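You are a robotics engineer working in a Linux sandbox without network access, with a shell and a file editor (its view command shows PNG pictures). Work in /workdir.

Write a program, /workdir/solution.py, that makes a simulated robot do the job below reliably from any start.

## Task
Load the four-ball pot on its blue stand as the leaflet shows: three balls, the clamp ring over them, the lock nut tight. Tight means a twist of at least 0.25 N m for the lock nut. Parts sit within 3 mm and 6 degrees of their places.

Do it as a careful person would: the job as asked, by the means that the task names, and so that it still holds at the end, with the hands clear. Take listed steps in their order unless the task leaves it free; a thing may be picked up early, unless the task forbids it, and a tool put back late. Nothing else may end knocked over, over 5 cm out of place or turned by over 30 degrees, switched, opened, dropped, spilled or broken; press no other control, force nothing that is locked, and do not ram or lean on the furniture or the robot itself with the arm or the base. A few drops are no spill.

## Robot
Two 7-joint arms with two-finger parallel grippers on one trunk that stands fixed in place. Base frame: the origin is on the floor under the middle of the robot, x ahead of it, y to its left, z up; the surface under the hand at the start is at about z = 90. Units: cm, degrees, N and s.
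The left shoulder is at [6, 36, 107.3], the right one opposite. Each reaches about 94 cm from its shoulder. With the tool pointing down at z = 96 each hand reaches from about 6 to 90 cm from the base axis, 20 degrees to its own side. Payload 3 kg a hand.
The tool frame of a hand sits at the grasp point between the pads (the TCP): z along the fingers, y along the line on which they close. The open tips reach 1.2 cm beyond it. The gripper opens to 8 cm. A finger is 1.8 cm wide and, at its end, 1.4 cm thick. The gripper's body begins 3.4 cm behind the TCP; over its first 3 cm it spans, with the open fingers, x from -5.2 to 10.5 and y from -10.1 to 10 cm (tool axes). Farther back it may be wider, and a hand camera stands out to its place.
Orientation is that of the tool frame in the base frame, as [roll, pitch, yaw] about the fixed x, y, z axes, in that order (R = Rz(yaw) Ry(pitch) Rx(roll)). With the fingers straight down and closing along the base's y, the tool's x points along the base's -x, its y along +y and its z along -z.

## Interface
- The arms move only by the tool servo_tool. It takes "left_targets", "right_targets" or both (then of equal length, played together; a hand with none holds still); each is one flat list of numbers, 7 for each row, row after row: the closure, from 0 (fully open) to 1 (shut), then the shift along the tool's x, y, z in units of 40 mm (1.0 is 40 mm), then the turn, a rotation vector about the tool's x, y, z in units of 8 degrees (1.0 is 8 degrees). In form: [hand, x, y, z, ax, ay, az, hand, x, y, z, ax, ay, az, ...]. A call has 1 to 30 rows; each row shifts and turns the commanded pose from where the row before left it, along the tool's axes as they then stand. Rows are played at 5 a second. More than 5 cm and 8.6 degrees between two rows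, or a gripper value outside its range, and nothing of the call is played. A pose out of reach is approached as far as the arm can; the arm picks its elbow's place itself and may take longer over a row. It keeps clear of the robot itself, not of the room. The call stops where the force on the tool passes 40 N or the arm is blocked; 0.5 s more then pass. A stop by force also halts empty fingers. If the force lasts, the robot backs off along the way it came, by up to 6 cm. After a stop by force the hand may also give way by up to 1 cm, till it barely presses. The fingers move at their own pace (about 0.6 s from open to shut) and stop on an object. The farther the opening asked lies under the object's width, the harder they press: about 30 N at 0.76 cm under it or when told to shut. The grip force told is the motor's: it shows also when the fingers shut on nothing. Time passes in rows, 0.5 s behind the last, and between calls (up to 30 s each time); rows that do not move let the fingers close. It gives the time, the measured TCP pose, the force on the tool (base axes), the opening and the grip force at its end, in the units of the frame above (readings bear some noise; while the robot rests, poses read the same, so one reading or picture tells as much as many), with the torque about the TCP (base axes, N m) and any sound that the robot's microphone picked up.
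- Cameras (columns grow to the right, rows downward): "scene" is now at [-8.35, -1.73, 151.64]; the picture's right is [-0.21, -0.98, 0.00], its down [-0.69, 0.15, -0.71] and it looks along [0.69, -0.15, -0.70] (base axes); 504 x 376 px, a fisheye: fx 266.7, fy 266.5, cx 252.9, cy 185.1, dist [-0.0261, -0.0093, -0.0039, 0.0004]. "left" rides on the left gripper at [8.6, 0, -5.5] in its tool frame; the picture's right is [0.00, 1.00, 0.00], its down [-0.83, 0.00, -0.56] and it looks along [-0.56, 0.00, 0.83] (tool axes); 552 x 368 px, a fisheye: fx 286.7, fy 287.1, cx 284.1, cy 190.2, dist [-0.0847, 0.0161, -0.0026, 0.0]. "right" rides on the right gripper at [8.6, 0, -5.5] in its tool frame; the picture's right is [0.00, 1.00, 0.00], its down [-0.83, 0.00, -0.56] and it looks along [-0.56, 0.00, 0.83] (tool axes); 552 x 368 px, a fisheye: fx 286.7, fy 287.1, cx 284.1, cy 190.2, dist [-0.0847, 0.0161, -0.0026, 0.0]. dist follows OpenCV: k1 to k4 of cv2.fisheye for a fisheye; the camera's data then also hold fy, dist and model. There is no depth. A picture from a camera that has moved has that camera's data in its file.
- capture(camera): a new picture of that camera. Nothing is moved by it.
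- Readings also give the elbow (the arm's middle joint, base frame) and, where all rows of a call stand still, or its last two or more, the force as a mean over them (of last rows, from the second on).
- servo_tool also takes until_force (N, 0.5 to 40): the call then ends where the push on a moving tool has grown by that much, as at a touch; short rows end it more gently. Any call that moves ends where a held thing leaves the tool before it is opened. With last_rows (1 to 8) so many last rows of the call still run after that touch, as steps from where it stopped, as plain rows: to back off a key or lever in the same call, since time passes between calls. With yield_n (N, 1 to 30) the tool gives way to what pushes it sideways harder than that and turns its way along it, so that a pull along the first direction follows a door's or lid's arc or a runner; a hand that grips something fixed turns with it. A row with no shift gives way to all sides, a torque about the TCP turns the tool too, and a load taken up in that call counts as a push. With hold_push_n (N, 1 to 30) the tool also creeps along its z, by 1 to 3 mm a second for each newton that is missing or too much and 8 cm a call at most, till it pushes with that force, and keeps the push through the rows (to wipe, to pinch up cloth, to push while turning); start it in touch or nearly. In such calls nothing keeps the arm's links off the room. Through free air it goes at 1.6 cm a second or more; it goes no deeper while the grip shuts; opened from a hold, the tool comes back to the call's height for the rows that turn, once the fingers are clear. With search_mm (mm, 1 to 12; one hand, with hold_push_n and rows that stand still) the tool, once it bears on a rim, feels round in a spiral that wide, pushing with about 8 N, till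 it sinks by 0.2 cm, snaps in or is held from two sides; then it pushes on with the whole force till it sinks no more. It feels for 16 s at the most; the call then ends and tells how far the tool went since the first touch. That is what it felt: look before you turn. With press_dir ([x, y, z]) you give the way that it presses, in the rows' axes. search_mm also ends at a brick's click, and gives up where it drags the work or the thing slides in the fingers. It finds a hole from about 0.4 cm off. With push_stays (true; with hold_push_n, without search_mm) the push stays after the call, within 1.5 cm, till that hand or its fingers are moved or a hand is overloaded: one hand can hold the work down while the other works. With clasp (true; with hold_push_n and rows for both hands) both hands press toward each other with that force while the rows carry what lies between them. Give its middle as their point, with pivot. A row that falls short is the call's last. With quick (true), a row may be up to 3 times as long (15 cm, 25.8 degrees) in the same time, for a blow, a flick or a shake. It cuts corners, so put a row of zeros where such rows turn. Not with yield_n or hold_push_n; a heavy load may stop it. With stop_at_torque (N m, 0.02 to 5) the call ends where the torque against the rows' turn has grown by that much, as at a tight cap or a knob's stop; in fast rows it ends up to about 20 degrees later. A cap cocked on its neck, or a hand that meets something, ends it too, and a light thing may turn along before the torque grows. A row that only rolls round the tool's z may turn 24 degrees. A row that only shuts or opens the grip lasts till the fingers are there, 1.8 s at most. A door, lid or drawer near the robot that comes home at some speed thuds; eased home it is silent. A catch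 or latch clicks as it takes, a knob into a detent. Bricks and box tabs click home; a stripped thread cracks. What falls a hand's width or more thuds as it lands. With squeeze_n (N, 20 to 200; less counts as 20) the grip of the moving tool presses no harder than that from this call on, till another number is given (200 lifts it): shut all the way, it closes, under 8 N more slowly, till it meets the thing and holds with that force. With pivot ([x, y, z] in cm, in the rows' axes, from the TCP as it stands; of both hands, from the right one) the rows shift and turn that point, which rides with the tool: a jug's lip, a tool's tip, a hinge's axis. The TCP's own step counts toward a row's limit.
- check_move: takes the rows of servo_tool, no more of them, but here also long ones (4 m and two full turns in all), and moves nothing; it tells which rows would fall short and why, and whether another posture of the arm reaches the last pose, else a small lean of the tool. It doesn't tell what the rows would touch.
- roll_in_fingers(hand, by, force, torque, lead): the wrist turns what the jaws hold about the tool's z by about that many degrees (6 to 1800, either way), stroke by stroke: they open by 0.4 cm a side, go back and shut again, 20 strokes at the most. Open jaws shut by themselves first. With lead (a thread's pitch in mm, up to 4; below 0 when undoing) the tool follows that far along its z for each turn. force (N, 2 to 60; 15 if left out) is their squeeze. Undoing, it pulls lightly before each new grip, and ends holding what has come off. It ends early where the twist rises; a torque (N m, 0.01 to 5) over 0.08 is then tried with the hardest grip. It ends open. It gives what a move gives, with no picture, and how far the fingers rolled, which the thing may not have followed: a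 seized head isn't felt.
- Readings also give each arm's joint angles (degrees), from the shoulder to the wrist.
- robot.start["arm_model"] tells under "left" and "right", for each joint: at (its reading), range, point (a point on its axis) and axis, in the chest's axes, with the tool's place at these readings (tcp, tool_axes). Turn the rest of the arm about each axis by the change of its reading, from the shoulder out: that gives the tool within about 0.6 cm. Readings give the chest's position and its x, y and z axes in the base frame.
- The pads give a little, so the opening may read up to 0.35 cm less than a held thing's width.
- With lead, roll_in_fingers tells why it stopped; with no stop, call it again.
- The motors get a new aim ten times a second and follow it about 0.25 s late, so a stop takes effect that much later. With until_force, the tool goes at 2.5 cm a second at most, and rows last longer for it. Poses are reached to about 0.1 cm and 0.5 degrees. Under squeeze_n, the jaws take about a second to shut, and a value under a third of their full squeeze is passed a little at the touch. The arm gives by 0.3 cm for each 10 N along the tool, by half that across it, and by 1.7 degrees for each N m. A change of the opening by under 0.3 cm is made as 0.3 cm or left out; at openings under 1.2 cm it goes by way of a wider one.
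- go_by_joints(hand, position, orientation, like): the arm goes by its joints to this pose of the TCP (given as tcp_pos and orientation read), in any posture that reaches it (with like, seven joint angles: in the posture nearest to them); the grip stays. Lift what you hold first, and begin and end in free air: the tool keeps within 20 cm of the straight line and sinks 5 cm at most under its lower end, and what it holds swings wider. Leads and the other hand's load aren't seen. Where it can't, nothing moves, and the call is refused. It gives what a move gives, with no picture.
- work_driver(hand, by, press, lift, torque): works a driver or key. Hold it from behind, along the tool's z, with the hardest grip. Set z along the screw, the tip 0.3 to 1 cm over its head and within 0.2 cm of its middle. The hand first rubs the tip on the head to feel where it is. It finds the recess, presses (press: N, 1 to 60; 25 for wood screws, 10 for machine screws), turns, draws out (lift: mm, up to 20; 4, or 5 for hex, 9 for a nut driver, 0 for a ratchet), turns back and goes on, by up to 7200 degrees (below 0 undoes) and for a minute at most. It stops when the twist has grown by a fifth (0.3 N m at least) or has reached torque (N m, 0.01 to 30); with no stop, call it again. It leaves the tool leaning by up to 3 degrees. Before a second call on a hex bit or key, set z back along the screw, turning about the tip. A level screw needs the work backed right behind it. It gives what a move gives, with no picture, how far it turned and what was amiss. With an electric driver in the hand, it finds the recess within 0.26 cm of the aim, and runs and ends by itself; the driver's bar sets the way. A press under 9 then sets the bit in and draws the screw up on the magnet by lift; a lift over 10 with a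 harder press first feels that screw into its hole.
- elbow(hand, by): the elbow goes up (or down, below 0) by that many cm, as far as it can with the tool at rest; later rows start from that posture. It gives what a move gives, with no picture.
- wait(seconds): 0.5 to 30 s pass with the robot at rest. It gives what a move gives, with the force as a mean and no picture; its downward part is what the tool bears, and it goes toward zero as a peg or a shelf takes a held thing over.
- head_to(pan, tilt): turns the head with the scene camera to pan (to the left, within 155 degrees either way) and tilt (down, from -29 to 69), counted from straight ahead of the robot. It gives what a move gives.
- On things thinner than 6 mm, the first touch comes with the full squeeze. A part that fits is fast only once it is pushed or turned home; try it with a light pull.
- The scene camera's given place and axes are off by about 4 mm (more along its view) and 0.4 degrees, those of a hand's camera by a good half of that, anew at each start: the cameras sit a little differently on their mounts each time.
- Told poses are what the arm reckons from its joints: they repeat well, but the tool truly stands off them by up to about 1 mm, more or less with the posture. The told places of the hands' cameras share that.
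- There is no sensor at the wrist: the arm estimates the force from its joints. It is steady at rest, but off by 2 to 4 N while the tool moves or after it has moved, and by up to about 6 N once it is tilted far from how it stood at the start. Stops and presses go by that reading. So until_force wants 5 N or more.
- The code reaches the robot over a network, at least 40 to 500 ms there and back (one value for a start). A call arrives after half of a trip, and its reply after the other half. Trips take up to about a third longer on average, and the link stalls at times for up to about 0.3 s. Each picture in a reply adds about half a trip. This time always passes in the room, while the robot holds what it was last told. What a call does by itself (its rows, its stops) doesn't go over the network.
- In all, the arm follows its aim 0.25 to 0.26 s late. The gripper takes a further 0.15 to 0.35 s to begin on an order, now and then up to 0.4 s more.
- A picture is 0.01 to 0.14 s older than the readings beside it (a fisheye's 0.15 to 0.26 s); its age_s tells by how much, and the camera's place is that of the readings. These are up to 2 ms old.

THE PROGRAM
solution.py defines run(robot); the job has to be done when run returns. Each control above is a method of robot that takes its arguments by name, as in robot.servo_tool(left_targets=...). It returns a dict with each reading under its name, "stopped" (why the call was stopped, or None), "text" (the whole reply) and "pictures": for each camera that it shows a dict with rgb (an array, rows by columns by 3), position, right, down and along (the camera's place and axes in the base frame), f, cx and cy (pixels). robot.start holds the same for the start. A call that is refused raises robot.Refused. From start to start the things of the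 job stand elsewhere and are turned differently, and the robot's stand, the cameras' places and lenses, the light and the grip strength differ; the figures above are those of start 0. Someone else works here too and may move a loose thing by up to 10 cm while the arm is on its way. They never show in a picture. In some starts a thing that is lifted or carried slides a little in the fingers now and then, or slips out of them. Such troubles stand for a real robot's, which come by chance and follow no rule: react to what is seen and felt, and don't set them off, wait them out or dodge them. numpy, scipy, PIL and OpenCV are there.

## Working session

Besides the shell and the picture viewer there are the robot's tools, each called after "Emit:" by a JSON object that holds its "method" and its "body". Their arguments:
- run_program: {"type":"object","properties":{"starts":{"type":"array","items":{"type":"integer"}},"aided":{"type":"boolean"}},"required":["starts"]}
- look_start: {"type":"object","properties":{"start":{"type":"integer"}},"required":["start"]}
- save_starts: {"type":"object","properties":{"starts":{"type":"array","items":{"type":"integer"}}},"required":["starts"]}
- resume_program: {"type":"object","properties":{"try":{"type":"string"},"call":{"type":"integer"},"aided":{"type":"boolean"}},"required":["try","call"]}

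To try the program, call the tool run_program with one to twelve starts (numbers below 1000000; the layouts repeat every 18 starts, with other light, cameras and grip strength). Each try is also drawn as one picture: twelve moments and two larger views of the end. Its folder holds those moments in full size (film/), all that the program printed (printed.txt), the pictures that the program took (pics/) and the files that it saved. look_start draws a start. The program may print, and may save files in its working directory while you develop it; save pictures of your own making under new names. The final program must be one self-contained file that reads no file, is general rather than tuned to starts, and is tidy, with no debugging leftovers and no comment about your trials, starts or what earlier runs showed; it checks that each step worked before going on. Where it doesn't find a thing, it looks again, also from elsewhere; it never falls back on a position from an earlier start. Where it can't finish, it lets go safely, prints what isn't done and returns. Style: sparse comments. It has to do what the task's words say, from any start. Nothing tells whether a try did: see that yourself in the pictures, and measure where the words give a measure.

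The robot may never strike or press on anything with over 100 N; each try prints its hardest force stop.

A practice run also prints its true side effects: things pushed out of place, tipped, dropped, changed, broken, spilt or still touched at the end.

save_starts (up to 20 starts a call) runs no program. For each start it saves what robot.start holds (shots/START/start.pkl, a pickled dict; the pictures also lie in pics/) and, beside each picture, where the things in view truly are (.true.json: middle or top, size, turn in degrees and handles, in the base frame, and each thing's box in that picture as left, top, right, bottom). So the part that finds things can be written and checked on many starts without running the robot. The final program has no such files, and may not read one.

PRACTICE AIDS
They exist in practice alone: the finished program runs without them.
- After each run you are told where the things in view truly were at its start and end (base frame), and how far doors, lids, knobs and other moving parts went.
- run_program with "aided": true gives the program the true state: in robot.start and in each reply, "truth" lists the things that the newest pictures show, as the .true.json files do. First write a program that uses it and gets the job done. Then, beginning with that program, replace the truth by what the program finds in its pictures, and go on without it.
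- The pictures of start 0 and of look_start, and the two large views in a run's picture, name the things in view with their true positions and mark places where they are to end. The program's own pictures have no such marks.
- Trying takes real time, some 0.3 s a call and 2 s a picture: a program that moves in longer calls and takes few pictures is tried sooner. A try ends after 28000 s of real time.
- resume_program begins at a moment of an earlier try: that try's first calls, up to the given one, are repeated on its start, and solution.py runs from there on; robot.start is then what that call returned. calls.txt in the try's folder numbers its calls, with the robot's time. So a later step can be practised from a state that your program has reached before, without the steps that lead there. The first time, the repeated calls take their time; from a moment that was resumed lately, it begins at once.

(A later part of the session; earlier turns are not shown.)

View /workdir/v/a.png

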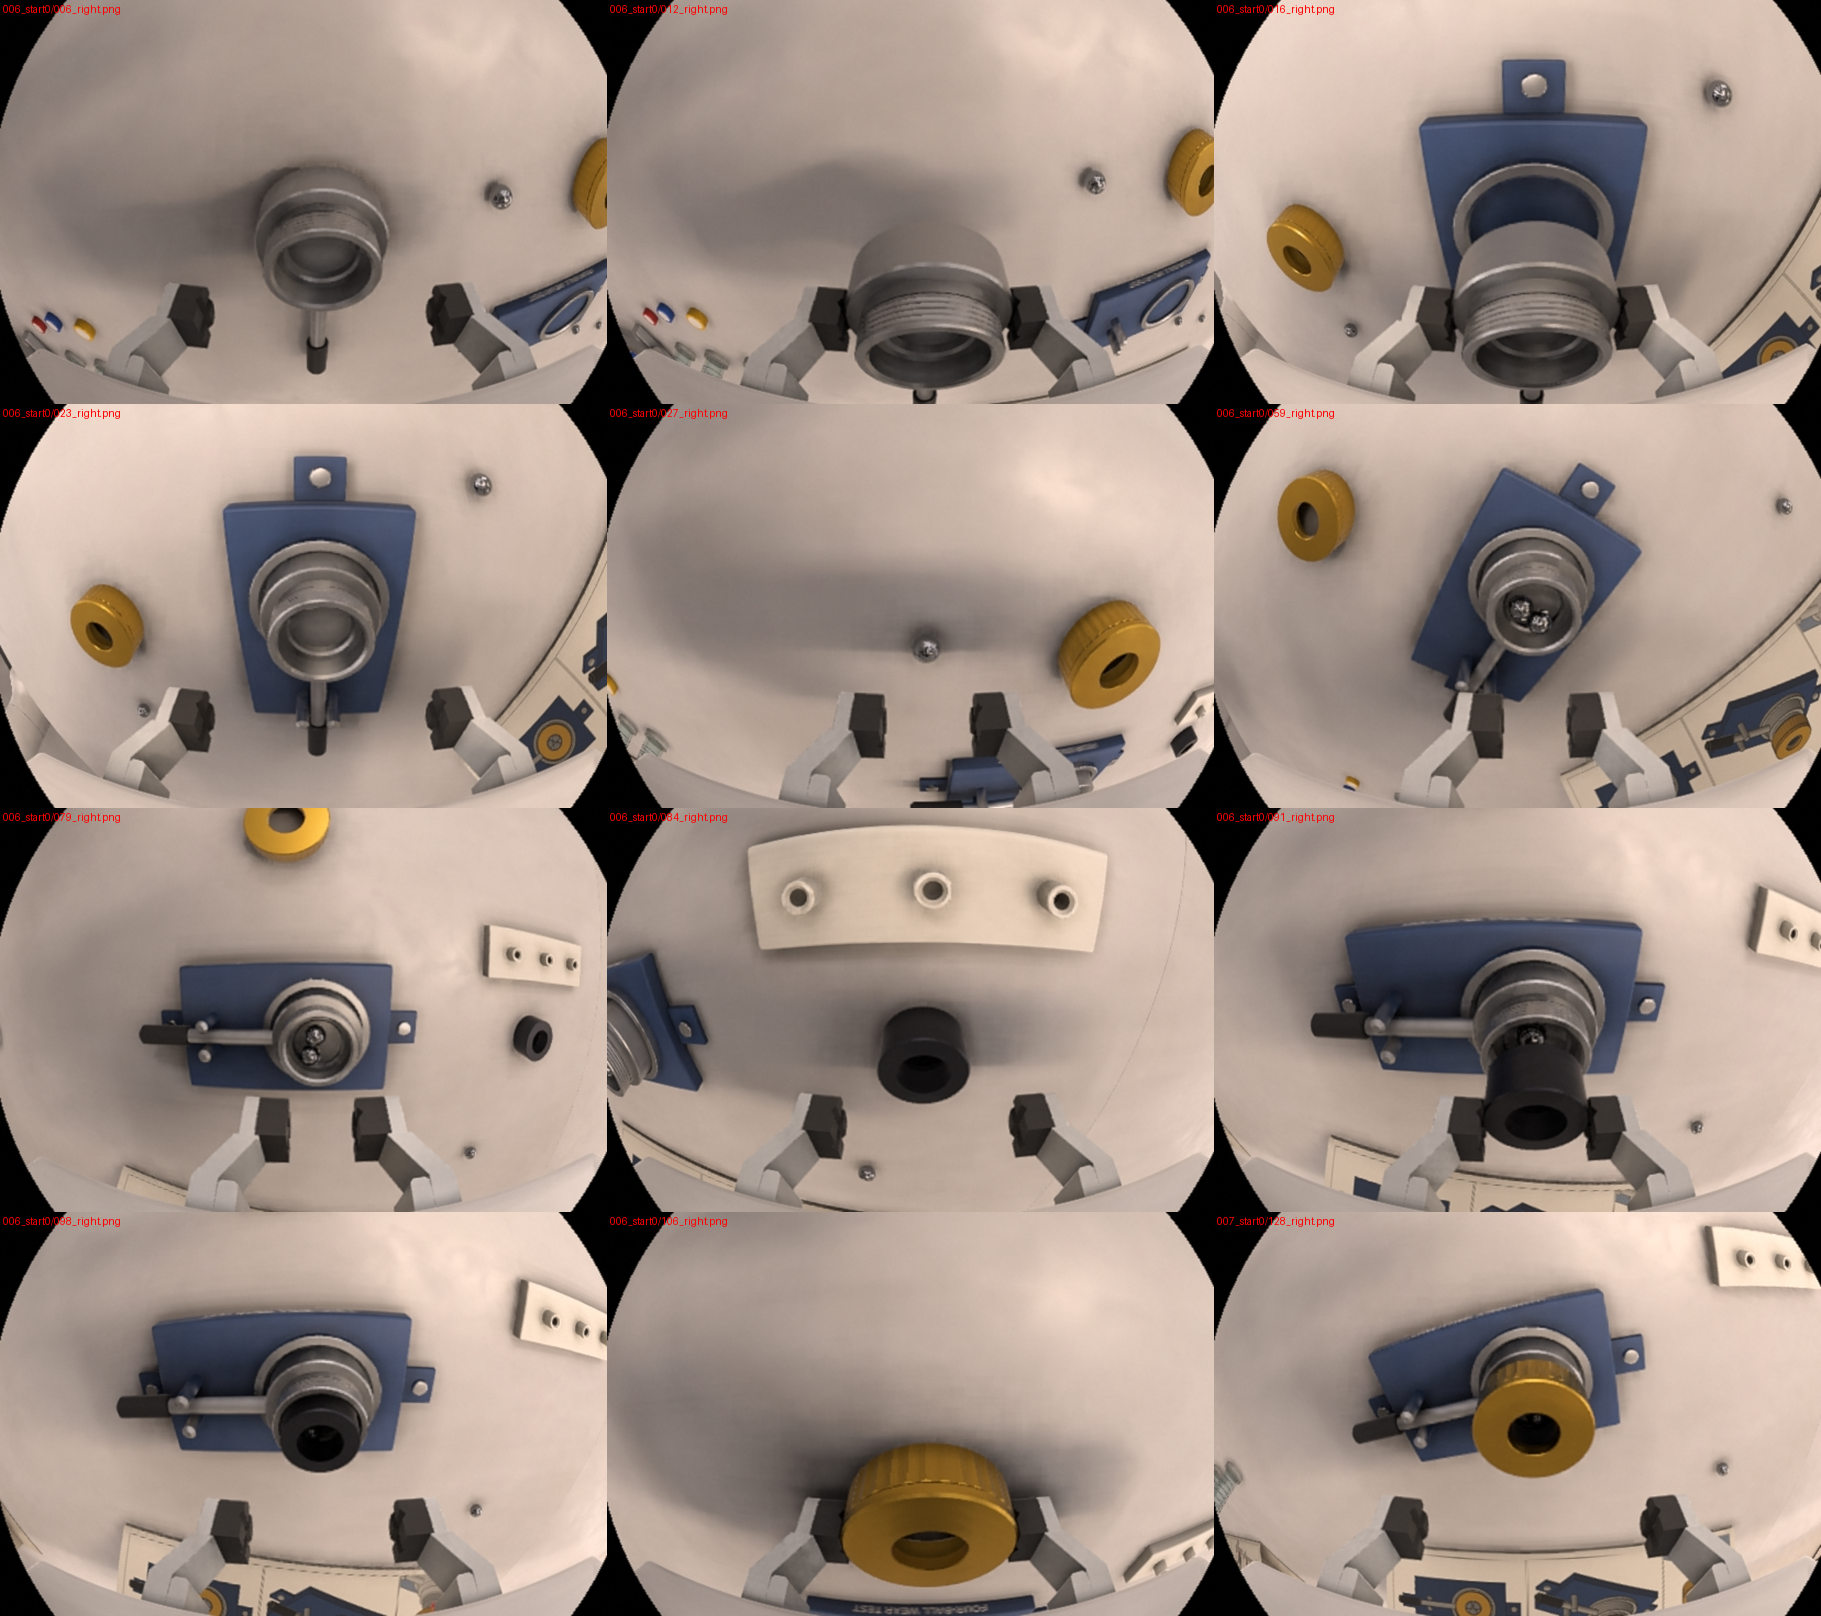

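```bash
cd /workdir; cat > src/a_head.py <<'EOF'
"""Loads the four-ball pot on its stand: pot, three balls, clamp ring, lock nut.

Lengths are in cm and angles in degrees. Parts are found by colour and measured by fitting
their edges to the pictures of the hand cameras, which are calibrated on the stand.
"""
import cv2
import numpy as np
from scipy import ndimage
from scipy.optimize import least_squares
from scipy.spatial.transform import Rotation

TABLE = 90.0
BALL = 0.635                            # radius
PLATE = 1.2                             # height of the stand's plate
TIP = 1.2                               # the finger tips' reach beyond the TCP
CAMERA = np.array([8.6, 0.0, -5.5])     # in the tool frame
SIGHT = np.array([-0.562, 0.0, 0.827])
UP = np.array([0.0, 0.0, 1.0])


class Trouble(Exception):
    """A step can't be finished."""


def rot(vector):
    return Rotation.from_rotvec(vector, degrees=True).as_matrix()


def spin(yaw):
    return rot([0.0, 0.0, yaw])


def heading(angle):
    return np.array([np.cos(np.radians(angle)), np.sin(np.radians(angle))])


def bearing(v):
    return np.degrees(np.arctan2(v[1], v[0]))


def wrap(angle):
    return (angle + 180.0) % 360.0 - 180.0


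def apart(a, b):
    return float(np.hypot(a[0] - b[0], a[1] - b[1]))


def at(xy, z):
    return np.array([xy[0], xy[1], z], float)


def unit(v):
    return v / (np.linalg.norm(v, axis=-1, keepdims=True) + 1e-12)


EOF
cat > src/b_view.py <<'EOF'
# ---------------------------------------------------------------- pictures

def sample(image, uv):
    """Bilinear values of an image at pixel positions of any shape."""
    flat = np.asarray(uv, np.float32).reshape(-1, 2)
    padded = np.pad(flat, ((0, -len(flat) % 1024), (0, 0))).reshape(-1, 1024, 2)
    out = cv2.remap(image, padded, None, cv2.INTER_LINEAR, borderMode=cv2.BORDER_REPLICATE)
    return out.reshape(-1, *image.shape[2:])[:len(flat)].reshape(uv.shape[:-1] + image.shape[2:])


def box(lo, hi, counts=(2, 2, 2)):
    axes = [np.linspace(a, b, n) for a, b, n in zip(lo, hi, counts)]
    return np.stack(np.meshgrid(*axes, indexing='ij'), -1).reshape(-1, 3)


class View:
    """A fisheye picture. `mount` is the camera's calibration (shift, turn), shared by its pictures."""

    def __init__(self, picture, mount=None, tool=None, opening=0.0):
        self.mount = np.zeros(6) if mount is None else mount
        self.told_place = np.array(picture['position'], float)
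        u, _, vt = np.linalg.svd(np.array([picture[k] for k in ('right', 'down', 'along')], float).T)
        self.told_axes = u @ vt
        self.f = np.array([picture['f'], picture.get('fy', picture['f'])])
        self.centre = np.array([picture['cx'], picture['cy']])
        self.dist = np.array(picture['dist'], float)
        self.rgb = np.ascontiguousarray(picture['rgb'][..., :3])
        self.valid = self.free_pixels(tool, opening)
        colour = self.rgb.astype(np.float32) + 8
        self.log = np.log(colour / self.bench_colour(colour))
        self.grey = self.log.mean(2)
        smooth = cv2.GaussianBlur(self.log, (0, 0), 0.8)
        self.blue = smooth[..., 2] - smooth[..., 0]
        self.gold = (smooth[..., 0] + smooth[..., 1]) / 2 - smooth[..., 2]

    @property
    def place(self):
        return self.told_place + self.told_axes @ self.mount[:3]

    @property
    def axes(self):
        return self.told_axes @ rot(self.mount[3:])

    def bend(self, angle):
        return angle * (1 + angle ** 2 * np.polyval(self.dist[::-1], angle ** 2))

    def project(self, points):
        q = (np.asarray(points, float) - self.place) @ self.axes
        r = np.hypot(q[..., 0], q[..., 1]) + 1e-12
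        angle = np.minimum(np.arctan2(r, q[..., 2]), 1.5)
        return q[..., :2] * (self.bend(angle) / r)[..., None] * self.f + self.centre

    def ray(self, uv):
        m = (np.asarray(uv, float) - self.centre) / self.f
        d = np.hypot(m[..., 0], m[..., 1]) + 1e-12
        angles = np.linspace(0, 1.5, 400)
        angle = np.interp(d, self.bend(angles), angles)
        q = np.concatenate([m * (np.sin(angle) / d)[..., None], np.cos(angle)[..., None]], -1)
        return q @ self.axes.T

    def on_level(self, uv, z):
        ray = self.ray(uv)
        return self.place + ray * ((z - self.place[2]) / np.minimum(ray[..., 2], -1e-3))[..., None]

    def sees(self, uv):
        h, w = self.valid.shape
        u, v = np.round(uv[..., 0]).astype(int), np.round(uv[..., 1]).astype(int)
        return self.valid[np.clip(v, 0, h - 1), np.clip(u, 0, w - 1)]

    def free_pixels(self, tool, opening):
        """Pixels inside the lens's circle that the camera's own hand doesn't cover."""
        dark = cv2.blur(self.rgb.max(2), (5, 5)) < 12
        labels, _ = ndimage.label(dark)
        corners = labels[[0, 0, -1, -1], [0, -1, 0, -1]]
        hidden = cv2.dilate(np.isin(labels, corners[corners > 0]).astype(np.uint8), np.ones((13, 13), np.uint8))
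        if tool is not None:
            half = opening / 2
            blocks = [((-3.0, -10.5, -6.0), (3.4, -3.0, -3.3)), ((-3.0, -4.0, -6.0), (3.4, 4.0, -3.3)),
                      ((-3.0, 3.0, -6.0), (3.4, 10.5, -3.3))]
            for side in (-1, 1):
                blocks.append(((-1.15, side * (half - 0.1), -1.2), (1.15, side * (half + 1.75), 1.5)))
                blocks.append(((-1.3, side * (half + 0.6), -3.6), (1.3, side * (half + 3.0), -0.6)))
            for lo, hi in blocks:
                uv = self.project(tool[0] + box(lo, hi, (2, 5, 2)) @ tool[1].T)
                cv2.fillConvexPoly(hidden, cv2.convexHull(uv.round().astype(np.int32)), 1)
        hidden[:2] = hidden[-2:] = hidden[:, :2] = hidden[:, -2:] = 1
        return hidden == 0

    def bench_colour(self, colour):
        uv = np.stack(np.meshgrid(np.arange(0, colour.shape[1], 4), np.arange(0, colour.shape[0], 4)), -1)
        spot = self.on_level(uv, TABLE)
        bench = self.sees(uv) & (abs(spot[..., 0] - 57) < 22) & (abs(spot[..., 1]) < 48)
        values = colour[::4, ::4][bench if bench.sum() > 200 else self.sees(uv)]
        level = values.mean(1)
        return np.median(values[level >= np.percentile(level, 35)], axis=0)


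EOF
cat > src/d_arm.py <<'EOF'
# ---------------------------------------------------------------- arms

class Pose:
    """A tool pose. At yaw 0 the camera is on the robot's side; `lean` tips the tool about level axes."""

    def __init__(self, p, yaw, lean=(0.0, 0.0)):
        self.p, self.yaw, self.lean = np.array(p, float), float(yaw), np.array(lean, float)
        self.R = rot([*self.lean, 0.0]) @ spin(self.yaw) @ np.diag([-1.0, 1.0, -1.0])

    def moved(self, shift):
        return Pose(self.p + shift, self.yaw, self.lean)

    def at_height(self, z):
        return Pose(at(self.p, z), self.yaw, self.lean)

    def toward(self, other, part):
        return Pose(self.p + (other.p - self.p) * part, self.yaw + (other.yaw - self.yaw) * part,
                    self.lean + (other.lean - self.lean) * part)


def lean_toward(direction, angle):
    """The lean that points the fingers `angle` degrees toward a level direction."""
    return heading(direction - 90.0) * angle


def pose_of(p, R, near_yaw):
    axis = np.cross(-UP, R[:, 2])
    lean = unit(axis) * np.degrees(np.arctan2(np.linalg.norm(axis), -R[2, 2]))
    yaw = bearing(-(rot(-lean) @ R)[:, 0])
    return Pose(p, near_yaw + wrap(yaw - near_yaw), lean[:2])


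def viewpoint(target, distance, yaw, slope):
    """The pose whose camera looks at a point, `slope` degrees off the vertical."""
    pose = Pose(target, yaw, lean_toward(yaw, slope - 34.0))
    return pose.moved(-pose.R @ (CAMERA + SIGHT * distance))


class Arm:
    def __init__(self, robot, name):
        self.robot, self.name = robot, name
        self.side = 1 if name == 'left' else -1
        model = robot.start['arm_model'][name]
        self.shoulder = np.array(robot.start['chest position']) + model['point'][0]
        self.mount = np.zeros(6)
        self.pose = Pose([0, 0, 0], 0.0)
        self.read(robot.start)
        self.closure = 0.0

    def read(self, reply, near_yaw=None):
        R = Rotation.from_euler('xyz', reply[self.name + '_orientation'], degrees=True).as_matrix()
        self.pose = pose_of(reply[self.name + '_tcp_pos'], R, self.pose.yaw if near_yaw is None else near_yaw)
        self.opening = reply[self.name + '_opening']
        self.force = np.array(reply[self.name + '_wrist_force'])
        self.moment = np.array(reply[self.name + '_moment'])
        return reply

    def view_of(self, reply):
        return View(reply['pictures'][self.name], self.mount, (self.pose.p, self.pose.R), self.opening)

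    def capture(self):
        return self.view_of(self.read(self.robot.capture(camera=self.name)))

    def strain(self, pose):
        """How near a pose lies to the limits of the arm's reach and wrist; over 1 is beyond them."""
        flange = pose.p - 21.0 * pose.R[:, 2] - self.shoulder
        outward = unit(flange - pose.R[:, 2] * (flange @ pose.R[:, 2]))
        length = np.linalg.norm(flange - 8.8 * outward)
        twist = self.side * (pose.yaw - bearing(flange))
        return max((length - 62.0) / 8.3, (38.0 - length) / 8.0, (abs(twist + 42.0) - 90.0) / 57.0)

    def play(self, rows, **options):
        flat = [float(v) for row in rows for v in row]
        return self.robot.servo_tool(**{self.name + '_targets': flat}, **options)

    def move(self, goal, step=3.0, turn=7.0, **options):
        """Goes straight to a pose; returns why the robot stopped short, if it did."""
        while True:
            start = self.pose
            angle = abs(goal.yaw - start.yaw) + np.linalg.norm(goal.lean - start.lean)
            count = int(np.ceil(max(np.linalg.norm(goal.p - start.p) / step, angle / turn, 1)))
            path = [start.toward(goal, i / count) for i in range(min(count, 30) + 1)]
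            rows = [[self.closure, *(a.R.T @ (b.p - a.p) / 4.0),
                     *(Rotation.from_matrix(a.R.T @ b.R).as_rotvec(degrees=True) / 8.0)]
                    for a, b in zip(path, path[1:])]
            stopped = self.read(self.play(rows, **options), (start.yaw + path[-1].yaw) / 2)['stopped']
            if stopped or count <= 30:
                return stopped
            if np.linalg.norm(self.pose.p - path[-1].p) > 2.0:
                return 'out of reach'

    def open_to(self, width, **options):
        self.closure = float(np.clip(1 - width / 8.0, 0, 1))
        return self.read(self.play([[self.closure, 0, 0, 0, 0, 0, 0]] * 2, **options))['stopped']


EOF
cat > src/collect_main.py <<'EOF'
import pickle
def run(robot):
    arms={n:Arm(robot,n) for n in ('left','right')}
    data={'start':robot.start,'shots':[]}
    truth={}
    def snap(a,tag):
        o=a.read(robot.capture(camera=a.name))
        data['shots'].append(dict(tag=tag,arm=a.name,pic=o['pictures'][a.name],tool=(a.pose.p,a.pose.R),opening=a.opening,truth=o.get('truth')))
        for t in o['truth']:
            for k in list(truth):
                if k[0]==t['name'] and (apart(k[1],t['centre'])<.5 or t['name']!='test ball'): del truth[k]
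            truth[t['name'],tuple(t['centre'])]=t
        return a.view_of(o)
    def go(a,pose,tag):
        s=a.move(pose,step=4.5,turn=8)
        err=np.linalg.norm(a.pose.p-pose.p)
        print(tag,a.name,pose.p.round(1),round(pose.yaw),pose.lean.round(),'strain %.2f err %.2f'%(a.strain(pose),err),s or '')
    def park(a):
        a.move(a.pose.at_height(max(a.pose.p[2],110)),step=4.5); a.move(Pose([38,a.side*44,118],0),step=4.5,turn=8)
    park(arms['right'])
    views=[]
    for a in arms.values():
        for x,y in ((42,28),(62,28),(62,6),(42,6)):
            go(a,Pose([x,y*a.side,110],0),'survey'); views.append(snap(a,'survey'))
        park(a)
    xs,ys=np.meshgrid(np.arange(40,84,.25),np.arange(-40,40,.25),indexing='ij')
    P=np.stack([xs,ys,xs*0+91.2],-1); s=0; n=0
    for v in views:
        uv=v.project(P); ok=v.sees(uv); s=s+ok*(sample(v.blue,uv)>.35); n=n+ok
    m=cv2.morphologyEx((s>.7*np.maximum(n,1)).astype(np.uint8),cv2.MORPH_CLOSE,np.ones((7,7),np.uint8))
    l,k=ndimage.label(m); j=1+np.argmax(ndimage.sum(m,l,range(1,k+1)))
    c=P[l==j].mean(0); print('stand',c)
    for a in arms.values():
        az=bearing(c-a.shoulder)
        for yaw,slope in ((az,15),(az+65,34),(az,52),(az-65,34)):
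            d=18
            pose=viewpoint(c,d,yaw,slope)
            while a.strain(pose)>.9: pose=pose.moved(-at(heading(az),0))
            go(a,pose,'cal'); snap(a,'cal')
        for (name,cen),t in list(truth.items()):
            if name not in ('ball pot','test ball','clamp ring','lock nut'): continue
            p=np.array(cen)
            if name=='ball pot': p[:2]-=4.85*heading(t['yaw'])
            if (p[1]>c[1]+2)!=(a.side>0): continue
            az=bearing(p-a.shoulder)
            a.move(a.pose.at_height(max(a.pose.p[2],102)),step=4.5)
            pose=viewpoint(p,21,np.random.uniform(-15,15),28)
            while a.strain(pose)>.9: pose=pose.moved(-at(heading(az),0))
            if p[0]>74: pose=pose.moved([-4,0,0])
            go(a,pose,name); snap(a,'over '+name)
            pose=Pose(at(p,97),np.random.uniform(-70,70) if p[0]<68 else 0)
            if p[0]>74: pose=pose.moved([74-p[0],0,0])
            while a.strain(pose)>.9: pose=pose.moved(-at(heading(az),0))
            a.closure=.6 if name=='test ball' else 0
            go(a,pose,name); snap(a,'hover '+name); a.closure=0
        park(a)
    pickle.dump(data,open('data.pkl','wb'))
EOF
cat src/a_head.py src/b_view.py src/d_arm.py src/collect_main.py > solution.py
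```

```text
(no output)
```

Emit:
{"method": "run_program", "body": {"starts": [4,6], "aided": true}}

```text
start 4: the program crashed; ended at 5 s after 4 calls; force stops 0; side effects: none; picture: runs/008_start4/film.png
truly, at the start (base frame, cm): ball pot middle [71.9, -18.3, 91.8], turned -121.0 degrees; test ball middle [67.8, 25.4, 90.6], turned -96.0 degrees; test ball middle [72.8, 15.4, 90.6], turned -27.0 degrees; clamp ring middle [78.7, -1.9, 91.0], turned -128.0 degrees; lock nut middle [59.1, -4.6, 91.0], turned 45.0 degrees; ball rest middle [71.7, 29.5, 91.0], turned -96.0 degrees; filter funnel middle [71.8, -34.5, 93.7], turned -90.0 degrees; yellow membrane cassette middle [62.6, -36.5, 90.5], turned -90.0 degrees; filter funnel middle [71.4, -42.0, 93.7], turned -90.0 degrees; blue membrane cassette middle [62.0, -43.0, 90.5], turned -90.0 degrees; filter funnel middle [71.0, -49.5, 93.7], turned -90.0 degrees
truly, at the end (base frame, cm): ball pot middle [71.9, -18.3, 91.8], turned -121.0 degrees; test ball middle [67.8, 25.4, 90.6], turned -96.0 degrees; test ball middle [72.8, 15.4, 90.6], turned -27.0 degrees; clamp ring middle [78.7, -1.9, 91.0], turned -128.0 degrees; lock nut middle [59.1, -4.6, 91.0], turned 45.0 degrees; ball rest middle [71.7, 29.5, 91.0], turned -96.0 degrees; blue membrane cassette middle [62.0, -43.0, 90.5], turned -90.0 degrees; yellow membrane cassette middle [62.6, -36.5, 90.5], turned -90.0 degrees; red membrane cassette middle [63.2, -49.5, 90.5], turned -90.0 degrees; filter funnel middle [71.0, -49.5, 93.7], turned -90.0 degrees; filter funnel middle [71.4, -42.0, 93.7], turned -90.0 degrees; filter funnel middle [71.8, -34.5, 93.7], turned -90.0 degrees
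survey left [ 42.  28. 110.] 0 [0. 0.] strain 0.16 err 0.07 
Traceback (most recent call last):
  File "solution.py", line 273, in run
    go(a,Pose([x,y*a.side,110],0),'survey'); views.append(snap(a,'survey'))
                                                          ~~~~^^^^^^^^^^^^
  File "solution.py", line 256, in snap
    o=a.read(robot.capture(camera=a.name))
  File "solution.py", line 204, in read
    R = Rotation.from_euler('xyz', reply[self.name + '_orientation'], degrees=True).as_matrix()
                                   ~~~~~^^^^^^^^^^^^^^^^^^^^^^^^^^^^
KeyError: 'left_orientation'

start 6: the program crashed; ended at 4 s after 4 calls; force stops 0; side effects: none; picture: runs/008_start6/film.png
truly, at the start (base frame, cm): ball pot middle [58.4, -26.8, 91.8], turned -159.0 degrees; clamp ring middle [66.7, 21.9, 91.0], turned 78.0 degrees; lock nut middle [72.5, -37.7, 91.0], turned -152.0 degrees; ball rest middle [69.0, 8.0, 91.0], turned -90.0 degrees; yellow membrane cassette middle [67.6, -56.5, 90.5], turned -90.0 degrees; filter funnel middle [76.8, -54.5, 93.7], turned -90.0 degrees
truly, at the end (base frame, cm): ball pot middle [58.4, -26.8, 91.8], turned -159.0 degrees; test ball middle [68.9, -21.7, 90.6], turned 11.0 degrees; test ball middle [69.3, -4.7, 90.6], turned -54.0 degrees; clamp ring middle [66.7, 21.9, 91.0], turned 78.0 degrees; lock nut middle [72.5, -37.7, 91.0], turned -152.0 degrees; computer mouse middle [53.0, 57.8, 91.9], turned -95.0 degrees; ball rest middle [69.0, 8.0, 91.0], turned -90.0 degrees; yellow membrane cassette middle [67.6, -56.5, 90.5], turned -90.0 degrees; blue membrane cassette middle [67.0, -63.0, 90.5], turned -90.0 degrees
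survey left [ 42.  28. 110.] 0 [0. 0.] strain 0.16 err 0.05 
Traceback (most recent call last):
  File "solution.py", line 273, in run
    go(a,Pose([x,y*a.side,110],0),'survey'); views.append(snap(a,'survey'))
                                                          ~~~~^^^^^^^^^^^^
  File "solution.py", line 256, in snap
    o=a.read(robot.capture(camera=a.name))
  File "solution.py", line 204, in read
    R = Rotation.from_euler('xyz', reply[self.name + '_orientation'], degrees=True).as_matrix()
                                   ~~~~~^^^^^^^^^^^^^^^^^^^^^^^^^^^^
KeyError: 'left_orientation'
```

```bash
cd /workdir; for d in $(ls -d runs/* | tail -2); do echo $d; cut -c1-200 $d/printed.txt; done
```

```text
runs/008_start4
survey left [ 42.  28. 110.] 0 [0. 0.] strain 0.16 err 0.07 
Traceback (most recent call last):
  File "solution.py", line 273, in run
    go(a,Pose([x,y*a.side,110],0),'survey'); views.append(snap(a,'survey'))
                                                          ~~~~^^^^^^^^^^^^
  File "solution.py", line 256, in snap
    o=a.read(robot.capture(camera=a.name))
  File "solution.py", line 204, in read
    R = Rotation.from_euler('xyz', reply[self.name + '_orientation'], degrees=True).as_matrix()
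                                   ~~~~~^^^^^^^^^^^^^^^^^^^^^^^^^^^^
KeyError: 'left_orientation'
runs/008_start6
survey left [ 42.  28. 110.] 0 [0. 0.] strain 0.16 err 0.05 
Traceback (most recent call last):
  File "solution.py", line 273, in run
    go(a,Pose([x,y*a.side,110],0),'survey'); views.append(snap(a,'survey'))
                                                          ~~~~^^^^^^^^^^^^
  File "solution.py", line 256, in snap
    o=a.read(robot.capture(camera=a.name))
  File "solution.py", line 204, in read
    R = Rotation.from_euler('xyz', reply[self.name + '_orientation'], degrees=True).as_matrix()
                                   ~~~~~^^^^^^^^^^^^^^^^^^^^^^^^^^^^
KeyError: 'left_orientation'
```

```bash
cd /workdir; sed -i 's/return self.view_of(self.read(self.robot.capture(camera=self.name)))/return self.view_of(self.robot.capture(camera=self.name))/' src/d_arm.py; sed -i 's/o=a.read(robot.capture(camera=a.name))/o=robot.capture(camera=a.name)/' src/collect_main.py; cat src/a_head.py src/b_view.py src/d_arm.py src/collect_main.py > solution.py
```

```text
(no output)
```

Emit:
{"method": "run_program", "body": {"starts": [4,6], "aided": true}}

```text
start 4: the program ran to its end; ended at 89 s after 72 calls; force stops 0; side effects: none; picture: runs/009_start4/film.png
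truly, at the start (base frame, cm): ball pot middle [71.9, -18.3, 91.8], turned -121.0 degrees; test ball middle [67.8, 25.4, 90.6], turned -96.0 degrees; test ball middle [72.8, 15.4, 90.6], turned -27.0 degrees; clamp ring middle [78.7, -1.9, 91.0], turned -128.0 degrees; lock nut middle [59.1, -4.6, 91.0], turned 45.0 degrees; ball rest middle [71.7, 29.5, 91.0], turned -96.0 degrees; filter funnel middle [71.8, -34.5, 93.7], turned -90.0 degrees; yellow membrane cassette middle [62.6, -36.5, 90.5], turned -90.0 degrees; filter funnel middle [71.4, -42.0, 93.7], turned -90.0 degrees; blue membrane cassette middle [62.0, -43.0, 90.5], turned -90.0 degrees; filter funnel middle [71.0, -49.5, 93.7], turned -90.0 degrees
truly, at the end (base frame, cm): ball pot middle [71.9, -18.3, 91.8], turned -121.0 degrees; test ball middle [67.8, 25.4, 90.6], turned -96.0 degrees; test ball middle [72.8, 15.4, 90.6], turned -27.0 degrees; test ball middle [84.6, 4.1, 90.6], turned -57.0 degrees; clamp ring middle [78.7, -1.9, 91.0], turned -128.0 degrees; lock nut middle [59.1, -4.6, 91.0], turned 45.0 degrees; blue membrane cassette middle [62.0, -43.0, 90.5], turned -90.0 degrees; yellow membrane cassette middle [62.6, -36.5, 90.5], turned -90.0 degrees; red membrane cassette middle [63.2, -49.5, 90.5], turned -90.0 degrees; filter funnel middle [71.0, -49.5, 93.7], turned -90.0 degrees; filter funnel middle [71.4, -42.0, 93.7], turned -90.0 degrees; filter funnel middle [71.8, -34.5, 93.7], turned -90.0 degrees; computer mouse middle [48.0, 77.8, 91.9], turned -95.0 degrees
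survey left [ 42.  28. 110.] 0 [0. 0.] strain 0.16 err 0.06 
survey left [ 62.  28. 110.] 0 [0. 0.] strain -0.70 err 0.05 
survey left [ 62.   6. 110.] 0 [0. 0.] strain -0.28 err 0.16 
survey left [ 42.   6. 110.] 0 [0. 0.] strain -0.14 err 0.22 
survey right [ 42. -28. 110.] 0 [0. 0.] strain 0.16 err 0.07 
survey right [ 62. -28. 110.] 0 [0. 0.] strain -0.70 err 0.09 
survey right [ 62.  -6. 110.] 0 [0. 0.] strain -0.28 err 0.20 
survey right [ 42.  -6. 110.] 0 [0. 0.] strain -0.14 err 0.10 
stand [69.37987988  5.99024024 91.2       ]
cal left [ 68.1   6.6 100.6] -25 [ 8. 17.] strain 0.86 err 0.33 
cal left [ 68.2   5.  100.6] 40 [ 0. -0.] strain 0.32 err 0.10 
cal left [65.5  7.8 99.7] -25 [ -8. -16.] strain -0.84 err 0.24 
cal left [ 69.4   7.5 100.6] -90 [-0.  0.] strain 0.04 err 0.10 
test ball left [ 65.9  25.3 102.7] 3 [-0.  6.] strain -0.62 err 0.06 
test ball left [67.8 25.4 97. ] 16 [0. 0.] strain -0.39 err 0.13 
test ball left [ 70.9  15.1 102.7] 9 [-1.  6.] strain 0.21 err 0.03 
test ball left [72.8 15.4 97. ] 0 [0. 0.] strain 0.00 err 0.03 
cal right [ 63.2   1.9 100.6] 34 [-10.  16.] strain 0.85 err 0.23 
cal right [ 69.6   4.5 100.6] 99 [0. 0.] strain 0.74 err 0.17 
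cal right [65.8  3.6 99.7] 34 [ 10. -15.] strain -0.53 err 0.09 
cal right [ 68.1   6.8 100.6] -31 [-0. -0.] strain 0.74 err 0.13 
ball pot right [ 68.5 -13.8 103.9] -9 [1. 6.] strain 0.03 err 0.06 
ball pot right [ 74.  -14.1  97. ] 0 [0. 0.] strain 0.18 err 0.09 
test ball right [ 67.1  -1.6 102.7] -7 [1. 6.] strain 0.41 err 0.13 
test ball right [72.2  3.2 97. ] 0 [0. 0.] strain 0.84 err 0.14 
clamp ring right [ 68.2  -3.9 103.1] -3 [0. 6.] strain 0.43 err 0.08 
clamp ring right [74.  -1.9 97. ] 0 [0. 0.] strain 0.74 err 0.08 
lock nut right [ 57.2  -5.1 103.1] 13 [-1.  6.] strain -0.54 err 0.14 
lock nut right [59.1 -4.6 97. ] 64 [0. 0.] strain -0.97 err 0.11

start 6: the program ran to its end; ended at 94 s after 72 calls; force stops 0; side effects: none; picture: runs/009_start6/film.png
truly, at the start (base frame, cm): ball pot middle [58.4, -26.8, 91.8], turned -159.0 degrees; clamp ring middle [66.7, 21.9, 91.0], turned 78.0 degrees; lock nut middle [72.5, -37.7, 91.0], turned -152.0 degrees; ball rest middle [69.0, 8.0, 91.0], turned -90.0 degrees; yellow membrane cassette middle [67.6, -56.5, 90.5], turned -90.0 degrees; filter funnel middle [76.8, -54.5, 93.7], turned -90.0 degrees
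truly, at the end (base frame, cm): ball pot middle [58.4, -26.8, 91.8], turned -159.0 degrees; test ball middle [84.0, 10.0, 90.6], turned -63.0 degrees; clamp ring middle [66.7, 21.9, 91.0], turned 78.0 degrees; lock nut middle [72.5, -37.7, 91.0], turned -152.0 degrees; computer mouse middle [53.0, 57.8, 91.9], turned -95.0 degrees; yellow membrane cassette middle [67.6, -56.5, 90.5], turned -90.0 degrees; blue membrane cassette middle [67.0, -63.0, 90.5], turned -90.0 degrees
survey left [ 42.  28. 110.] 0 [0. 0.] strain 0.16 err 0.05 
survey left [ 62.  28. 110.] 0 [0. 0.] strain -0.70 err 0.06 
survey left [ 62.   6. 110.] 0 [0. 0.] strain -0.28 err 0.06 
survey left [ 42.   6. 110.] 0 [0. 0.] strain -0.14 err 0.15 
survey right [ 42. -28. 110.] 0 [0. 0.] strain 0.16 err 0.05 
survey right [ 62. -28. 110.] 0 [0. 0.] strain -0.70 err 0.12 
survey right [ 62.  -6. 110.] 0 [0. 0.] strain -0.28 err 0.16 
survey right [ 42.  -6. 110.] 0 [0. 0.] strain -0.14 err 0.06 
stand [ 73.89704907 -13.14903846  91.2       ]
cal left [ 61.4  -4.1 100.6] -36 [11. 15.] strain 0.82 err 0.09 
cal left [ 66.9  -9.8 100.6] 29 [ 0. -0.] strain 0.83 err 0.13 
cal left [ 70.4 -10.6  99.7] -36 [-11. -15.] strain 0.40 err 0.04 
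cal left [ 68.5  -7.6 100.6] -101 [-0.  0.] strain 0.83 err 0.15 
test ball left [ 71.4  12.3 102.7] -4 [0. 6.] strain 0.39 err 0.10 
test ball left [74. 10. 97.] 0 [0. 0.] strain 0.35 err 0.09 
test ball left [ 67.4  -4.3 102.7] -11 [1. 6.] strain 0.83 err 0.03 
test ball left [69.3 -4.7 97. ] 0 [0. 0.] strain 0.64 err 0.05 
clamp ring left [ 64.8  21.7 103.1] 7 [-1.  6.] strain -0.49 err 0.09 
clamp ring left [66.7 21.9 97. ] 61 [0. 0.] strain 0.46 err 0.09 
cal right [ 70.7 -14.2 100.6] 19 [-6. 18.] strain 0.80 err 0.30 
cal right [ 73.7 -14.7 100.6] 84 [ 0. -0.] strain 0.22 err 0.13 
cal right [ 69.8 -14.5  99.7] 19 [  6. -17.] strain -0.84 err 0.09 
cal right [ 72.9 -12.1 100.6] -46 [-0. -0.] strain 0.32 err 0.10 
ball pot right [ 61.  -25.5 103.9] 13 [-1.  6.] strain -0.88 err 0.08 
ball pot right [ 62.9 -25.1  97. ] 69 [0. 0.] strain -1.30 err 0.09 
test ball right [ 67.  -22.  102.7] 10 [-1.  6.] strain -0.41 err 0.04 
test ball right [ 68.9 -21.7  97. ] 0 [0. 0.] strain -0.62 err 0.06 
lock nut right [ 70.6 -37.3 103.1] -11 [1. 6.] strain -0.16 err 0.09 
lock nut right [ 72.5 -37.7  97. ] 0 [0. 0.] strain -0.40 err 0.03
```

```bash
cd /workdir; for d in $(ls -d runs/* | tail -2); do echo $d; cut -c1-200 $d/printed.txt; done
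```

```text
runs/009_start4
survey left [ 42.  28. 110.] 0 [0. 0.] strain 0.16 err 0.06 
survey left [ 62.  28. 110.] 0 [0. 0.] strain -0.70 err 0.05 
survey left [ 62.   6. 110.] 0 [0. 0.] strain -0.28 err 0.16 
survey left [ 42.   6. 110.] 0 [0. 0.] strain -0.14 err 0.22 
survey right [ 42. -28. 110.] 0 [0. 0.] strain 0.16 err 0.07 
survey right [ 62. -28. 110.] 0 [0. 0.] strain -0.70 err 0.09 
survey right [ 62.  -6. 110.] 0 [0. 0.] strain -0.28 err 0.20 
survey right [ 42.  -6. 110.] 0 [0. 0.] strain -0.14 err 0.10 
stand [69.37987988  5.99024024 91.2       ]
cal left [ 68.1   6.6 100.6] -25 [ 8. 17.] strain 0.86 err 0.33 
cal left [ 68.2   5.  100.6] 40 [ 0. -0.] strain 0.32 err 0.10 
cal left [65.5  7.8 99.7] -25 [ -8. -16.] strain -0.84 err 0.24 
cal left [ 69.4   7.5 100.6] -90 [-0.  0.] strain 0.04 err 0.10 
test ball left [ 65.9  25.3 102.7] 3 [-0.  6.] strain -0.62 err 0.06 
test ball left [67.8 25.4 97. ] 16 [0. 0.] strain -0.39 err 0.13 
test ball left [ 70.9  15.1 102.7] 9 [-1.  6.] strain 0.21 err 0.03 
test ball left [72.8 15.4 97. ] 0 [0. 0.] strain 0.00 err 0.03 
cal right [ 63.2   1.9 100.6] 34 [-10.  16.] strain 0.85 err 0.23 
cal right [ 69.6   4.5 100.6] 99 [0. 0.] strain 0.74 err 0.17 
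cal right [65.8  3.6 99.7] 34 [ 10. -15.] strain -0.53 err 0.09 
cal right [ 68.1   6.8 100.6] -31 [-0. -0.] strain 0.74 err 0.13 
ball pot right [ 68.5 -13.8 103.9] -9 [1. 6.] strain 0.03 err 0.06 
ball pot right [ 74.  -14.1  97. ] 0 [0. 0.] strain 0.18 err 0.09 
test ball right [ 67.1  -1.6 102.7] -7 [1. 6.] strain 0.41 err 0.13 
test ball right [72.2  3.2 97. ] 0 [0. 0.] strain 0.84 err 0.14 
clamp ring right [ 68.2  -3.9 103.1] -3 [0. 6.] strain 0.43 err 0.08 
clamp ring right [74.  -1.9 97. ] 0 [0. 0.] strain 0.74 err 0.08 
lock nut right [ 57.2  -5.1 103.1] 13 [-1.  6.] strain -0.54 err 0.14 
lock nut right [59.1 -4.6 97. ] 64 [0. 0.] strain -0.97 err 0.11 
runs/009_start6
survey left [ 42.  28. 110.] 0 [0. 0.] strain 0.16 err 0.05 
survey left [ 62.  28. 110.] 0 [0. 0.] strain -0.70 err 0.06 
survey left [ 62.   6. 110.] 0 [0. 0.] strain -0.28 err 0.06 
survey left [ 42.   6. 110.] 0 [0. 0.] strain -0.14 err 0.15 
survey right [ 42. -28. 110.] 0 [0. 0.] strain 0.16 err 0.05 
survey right [ 62. -28. 110.] 0 [0. 0.] strain -0.70 err 0.12 
survey right [ 62.  -6. 110.] 0 [0. 0.] strain -0.28 err 0.16 
survey right [ 42.  -6. 110.] 0 [0. 0.] strain -0.14 err 0.06 
stand [ 73.89704907 -13.14903846  91.2       ]
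cal left [ 61.4  -4.1 100.6] -36 [11. 15.] strain 0.82 err 0.09 
cal left [ 66.9  -9.8 100.6] 29 [ 0. -0.] strain 0.83 err 0.13 
cal left [ 70.4 -10.6  99.7] -36 [-11. -15.] strain 0.40 err 0.04 
cal left [ 68.5  -7.6 100.6] -101 [-0.  0.] strain 0.83 err 0.15 
test ball left [ 71.4  12.3 102.7] -4 [0. 6.] strain 0.39 err 0.10 
test ball left [74. 10. 97.] 0 [0. 0.] strain 0.35 err 0.09 
test ball left [ 67.4  -4.3 102.7] -11 [1. 6.] strain 0.83 err 0.03 
test ball left [69.3 -4.7 97. ] 0 [0. 0.] strain 0.64 err 0.05 
clamp ring left [ 64.8  21.7 103.1] 7 [-1.  6.] strain -0.49 err 0.09 
clamp ring left [66.7 21.9 97. ] 61 [0. 0.] strain 0.46 err 0.09 
cal right [ 70.7 -14.2 100.6] 19 [-6. 18.] strain 0.80 err 0.30 
cal right [ 73.7 -14.7 100.6] 84 [ 0. -0.] strain 0.22 err 0.13 
cal right [ 69.8 -14.5  99.7] 19 [  6. -17.] strain -0.84 err 0.09 
cal right [ 72.9 -12.1 100.6] -46 [-0. -0.] strain 0.32 err 0.10 
ball pot right [ 61.  -25.5 103.9] 13 [-1.  6.] strain -0.88 err 0.08 
ball pot right [ 62.9 -25.1  97. ] 69 [0. 0.] strain -1.30 err 0.09 
test ball right [ 67.  -22.  102.7] 10 [-1.  6.] strain -0.41 err 0.04 
test ball right [ 68.9 -21.7  97. ] 0 [0. 0.] strain -0.62 err 0.06 
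lock nut right [ 70.6 -37.3 103.1] -11 [1. 6.] strain -0.16 err 0.09 
lock nut right [ 72.5 -37.7  97. ] 0 [0. 0.] strain -0.40 err 0.03 
```

```bash
cd /workdir; sed -i "s/^        print(tag,a.name/        if s or err>.5: print(tag,a.name/" src/collect_main.py; cat src/a_head.py src/b_view.py src/d_arm.py src/collect_main.py > solution.py
```

```text
(no output)
```

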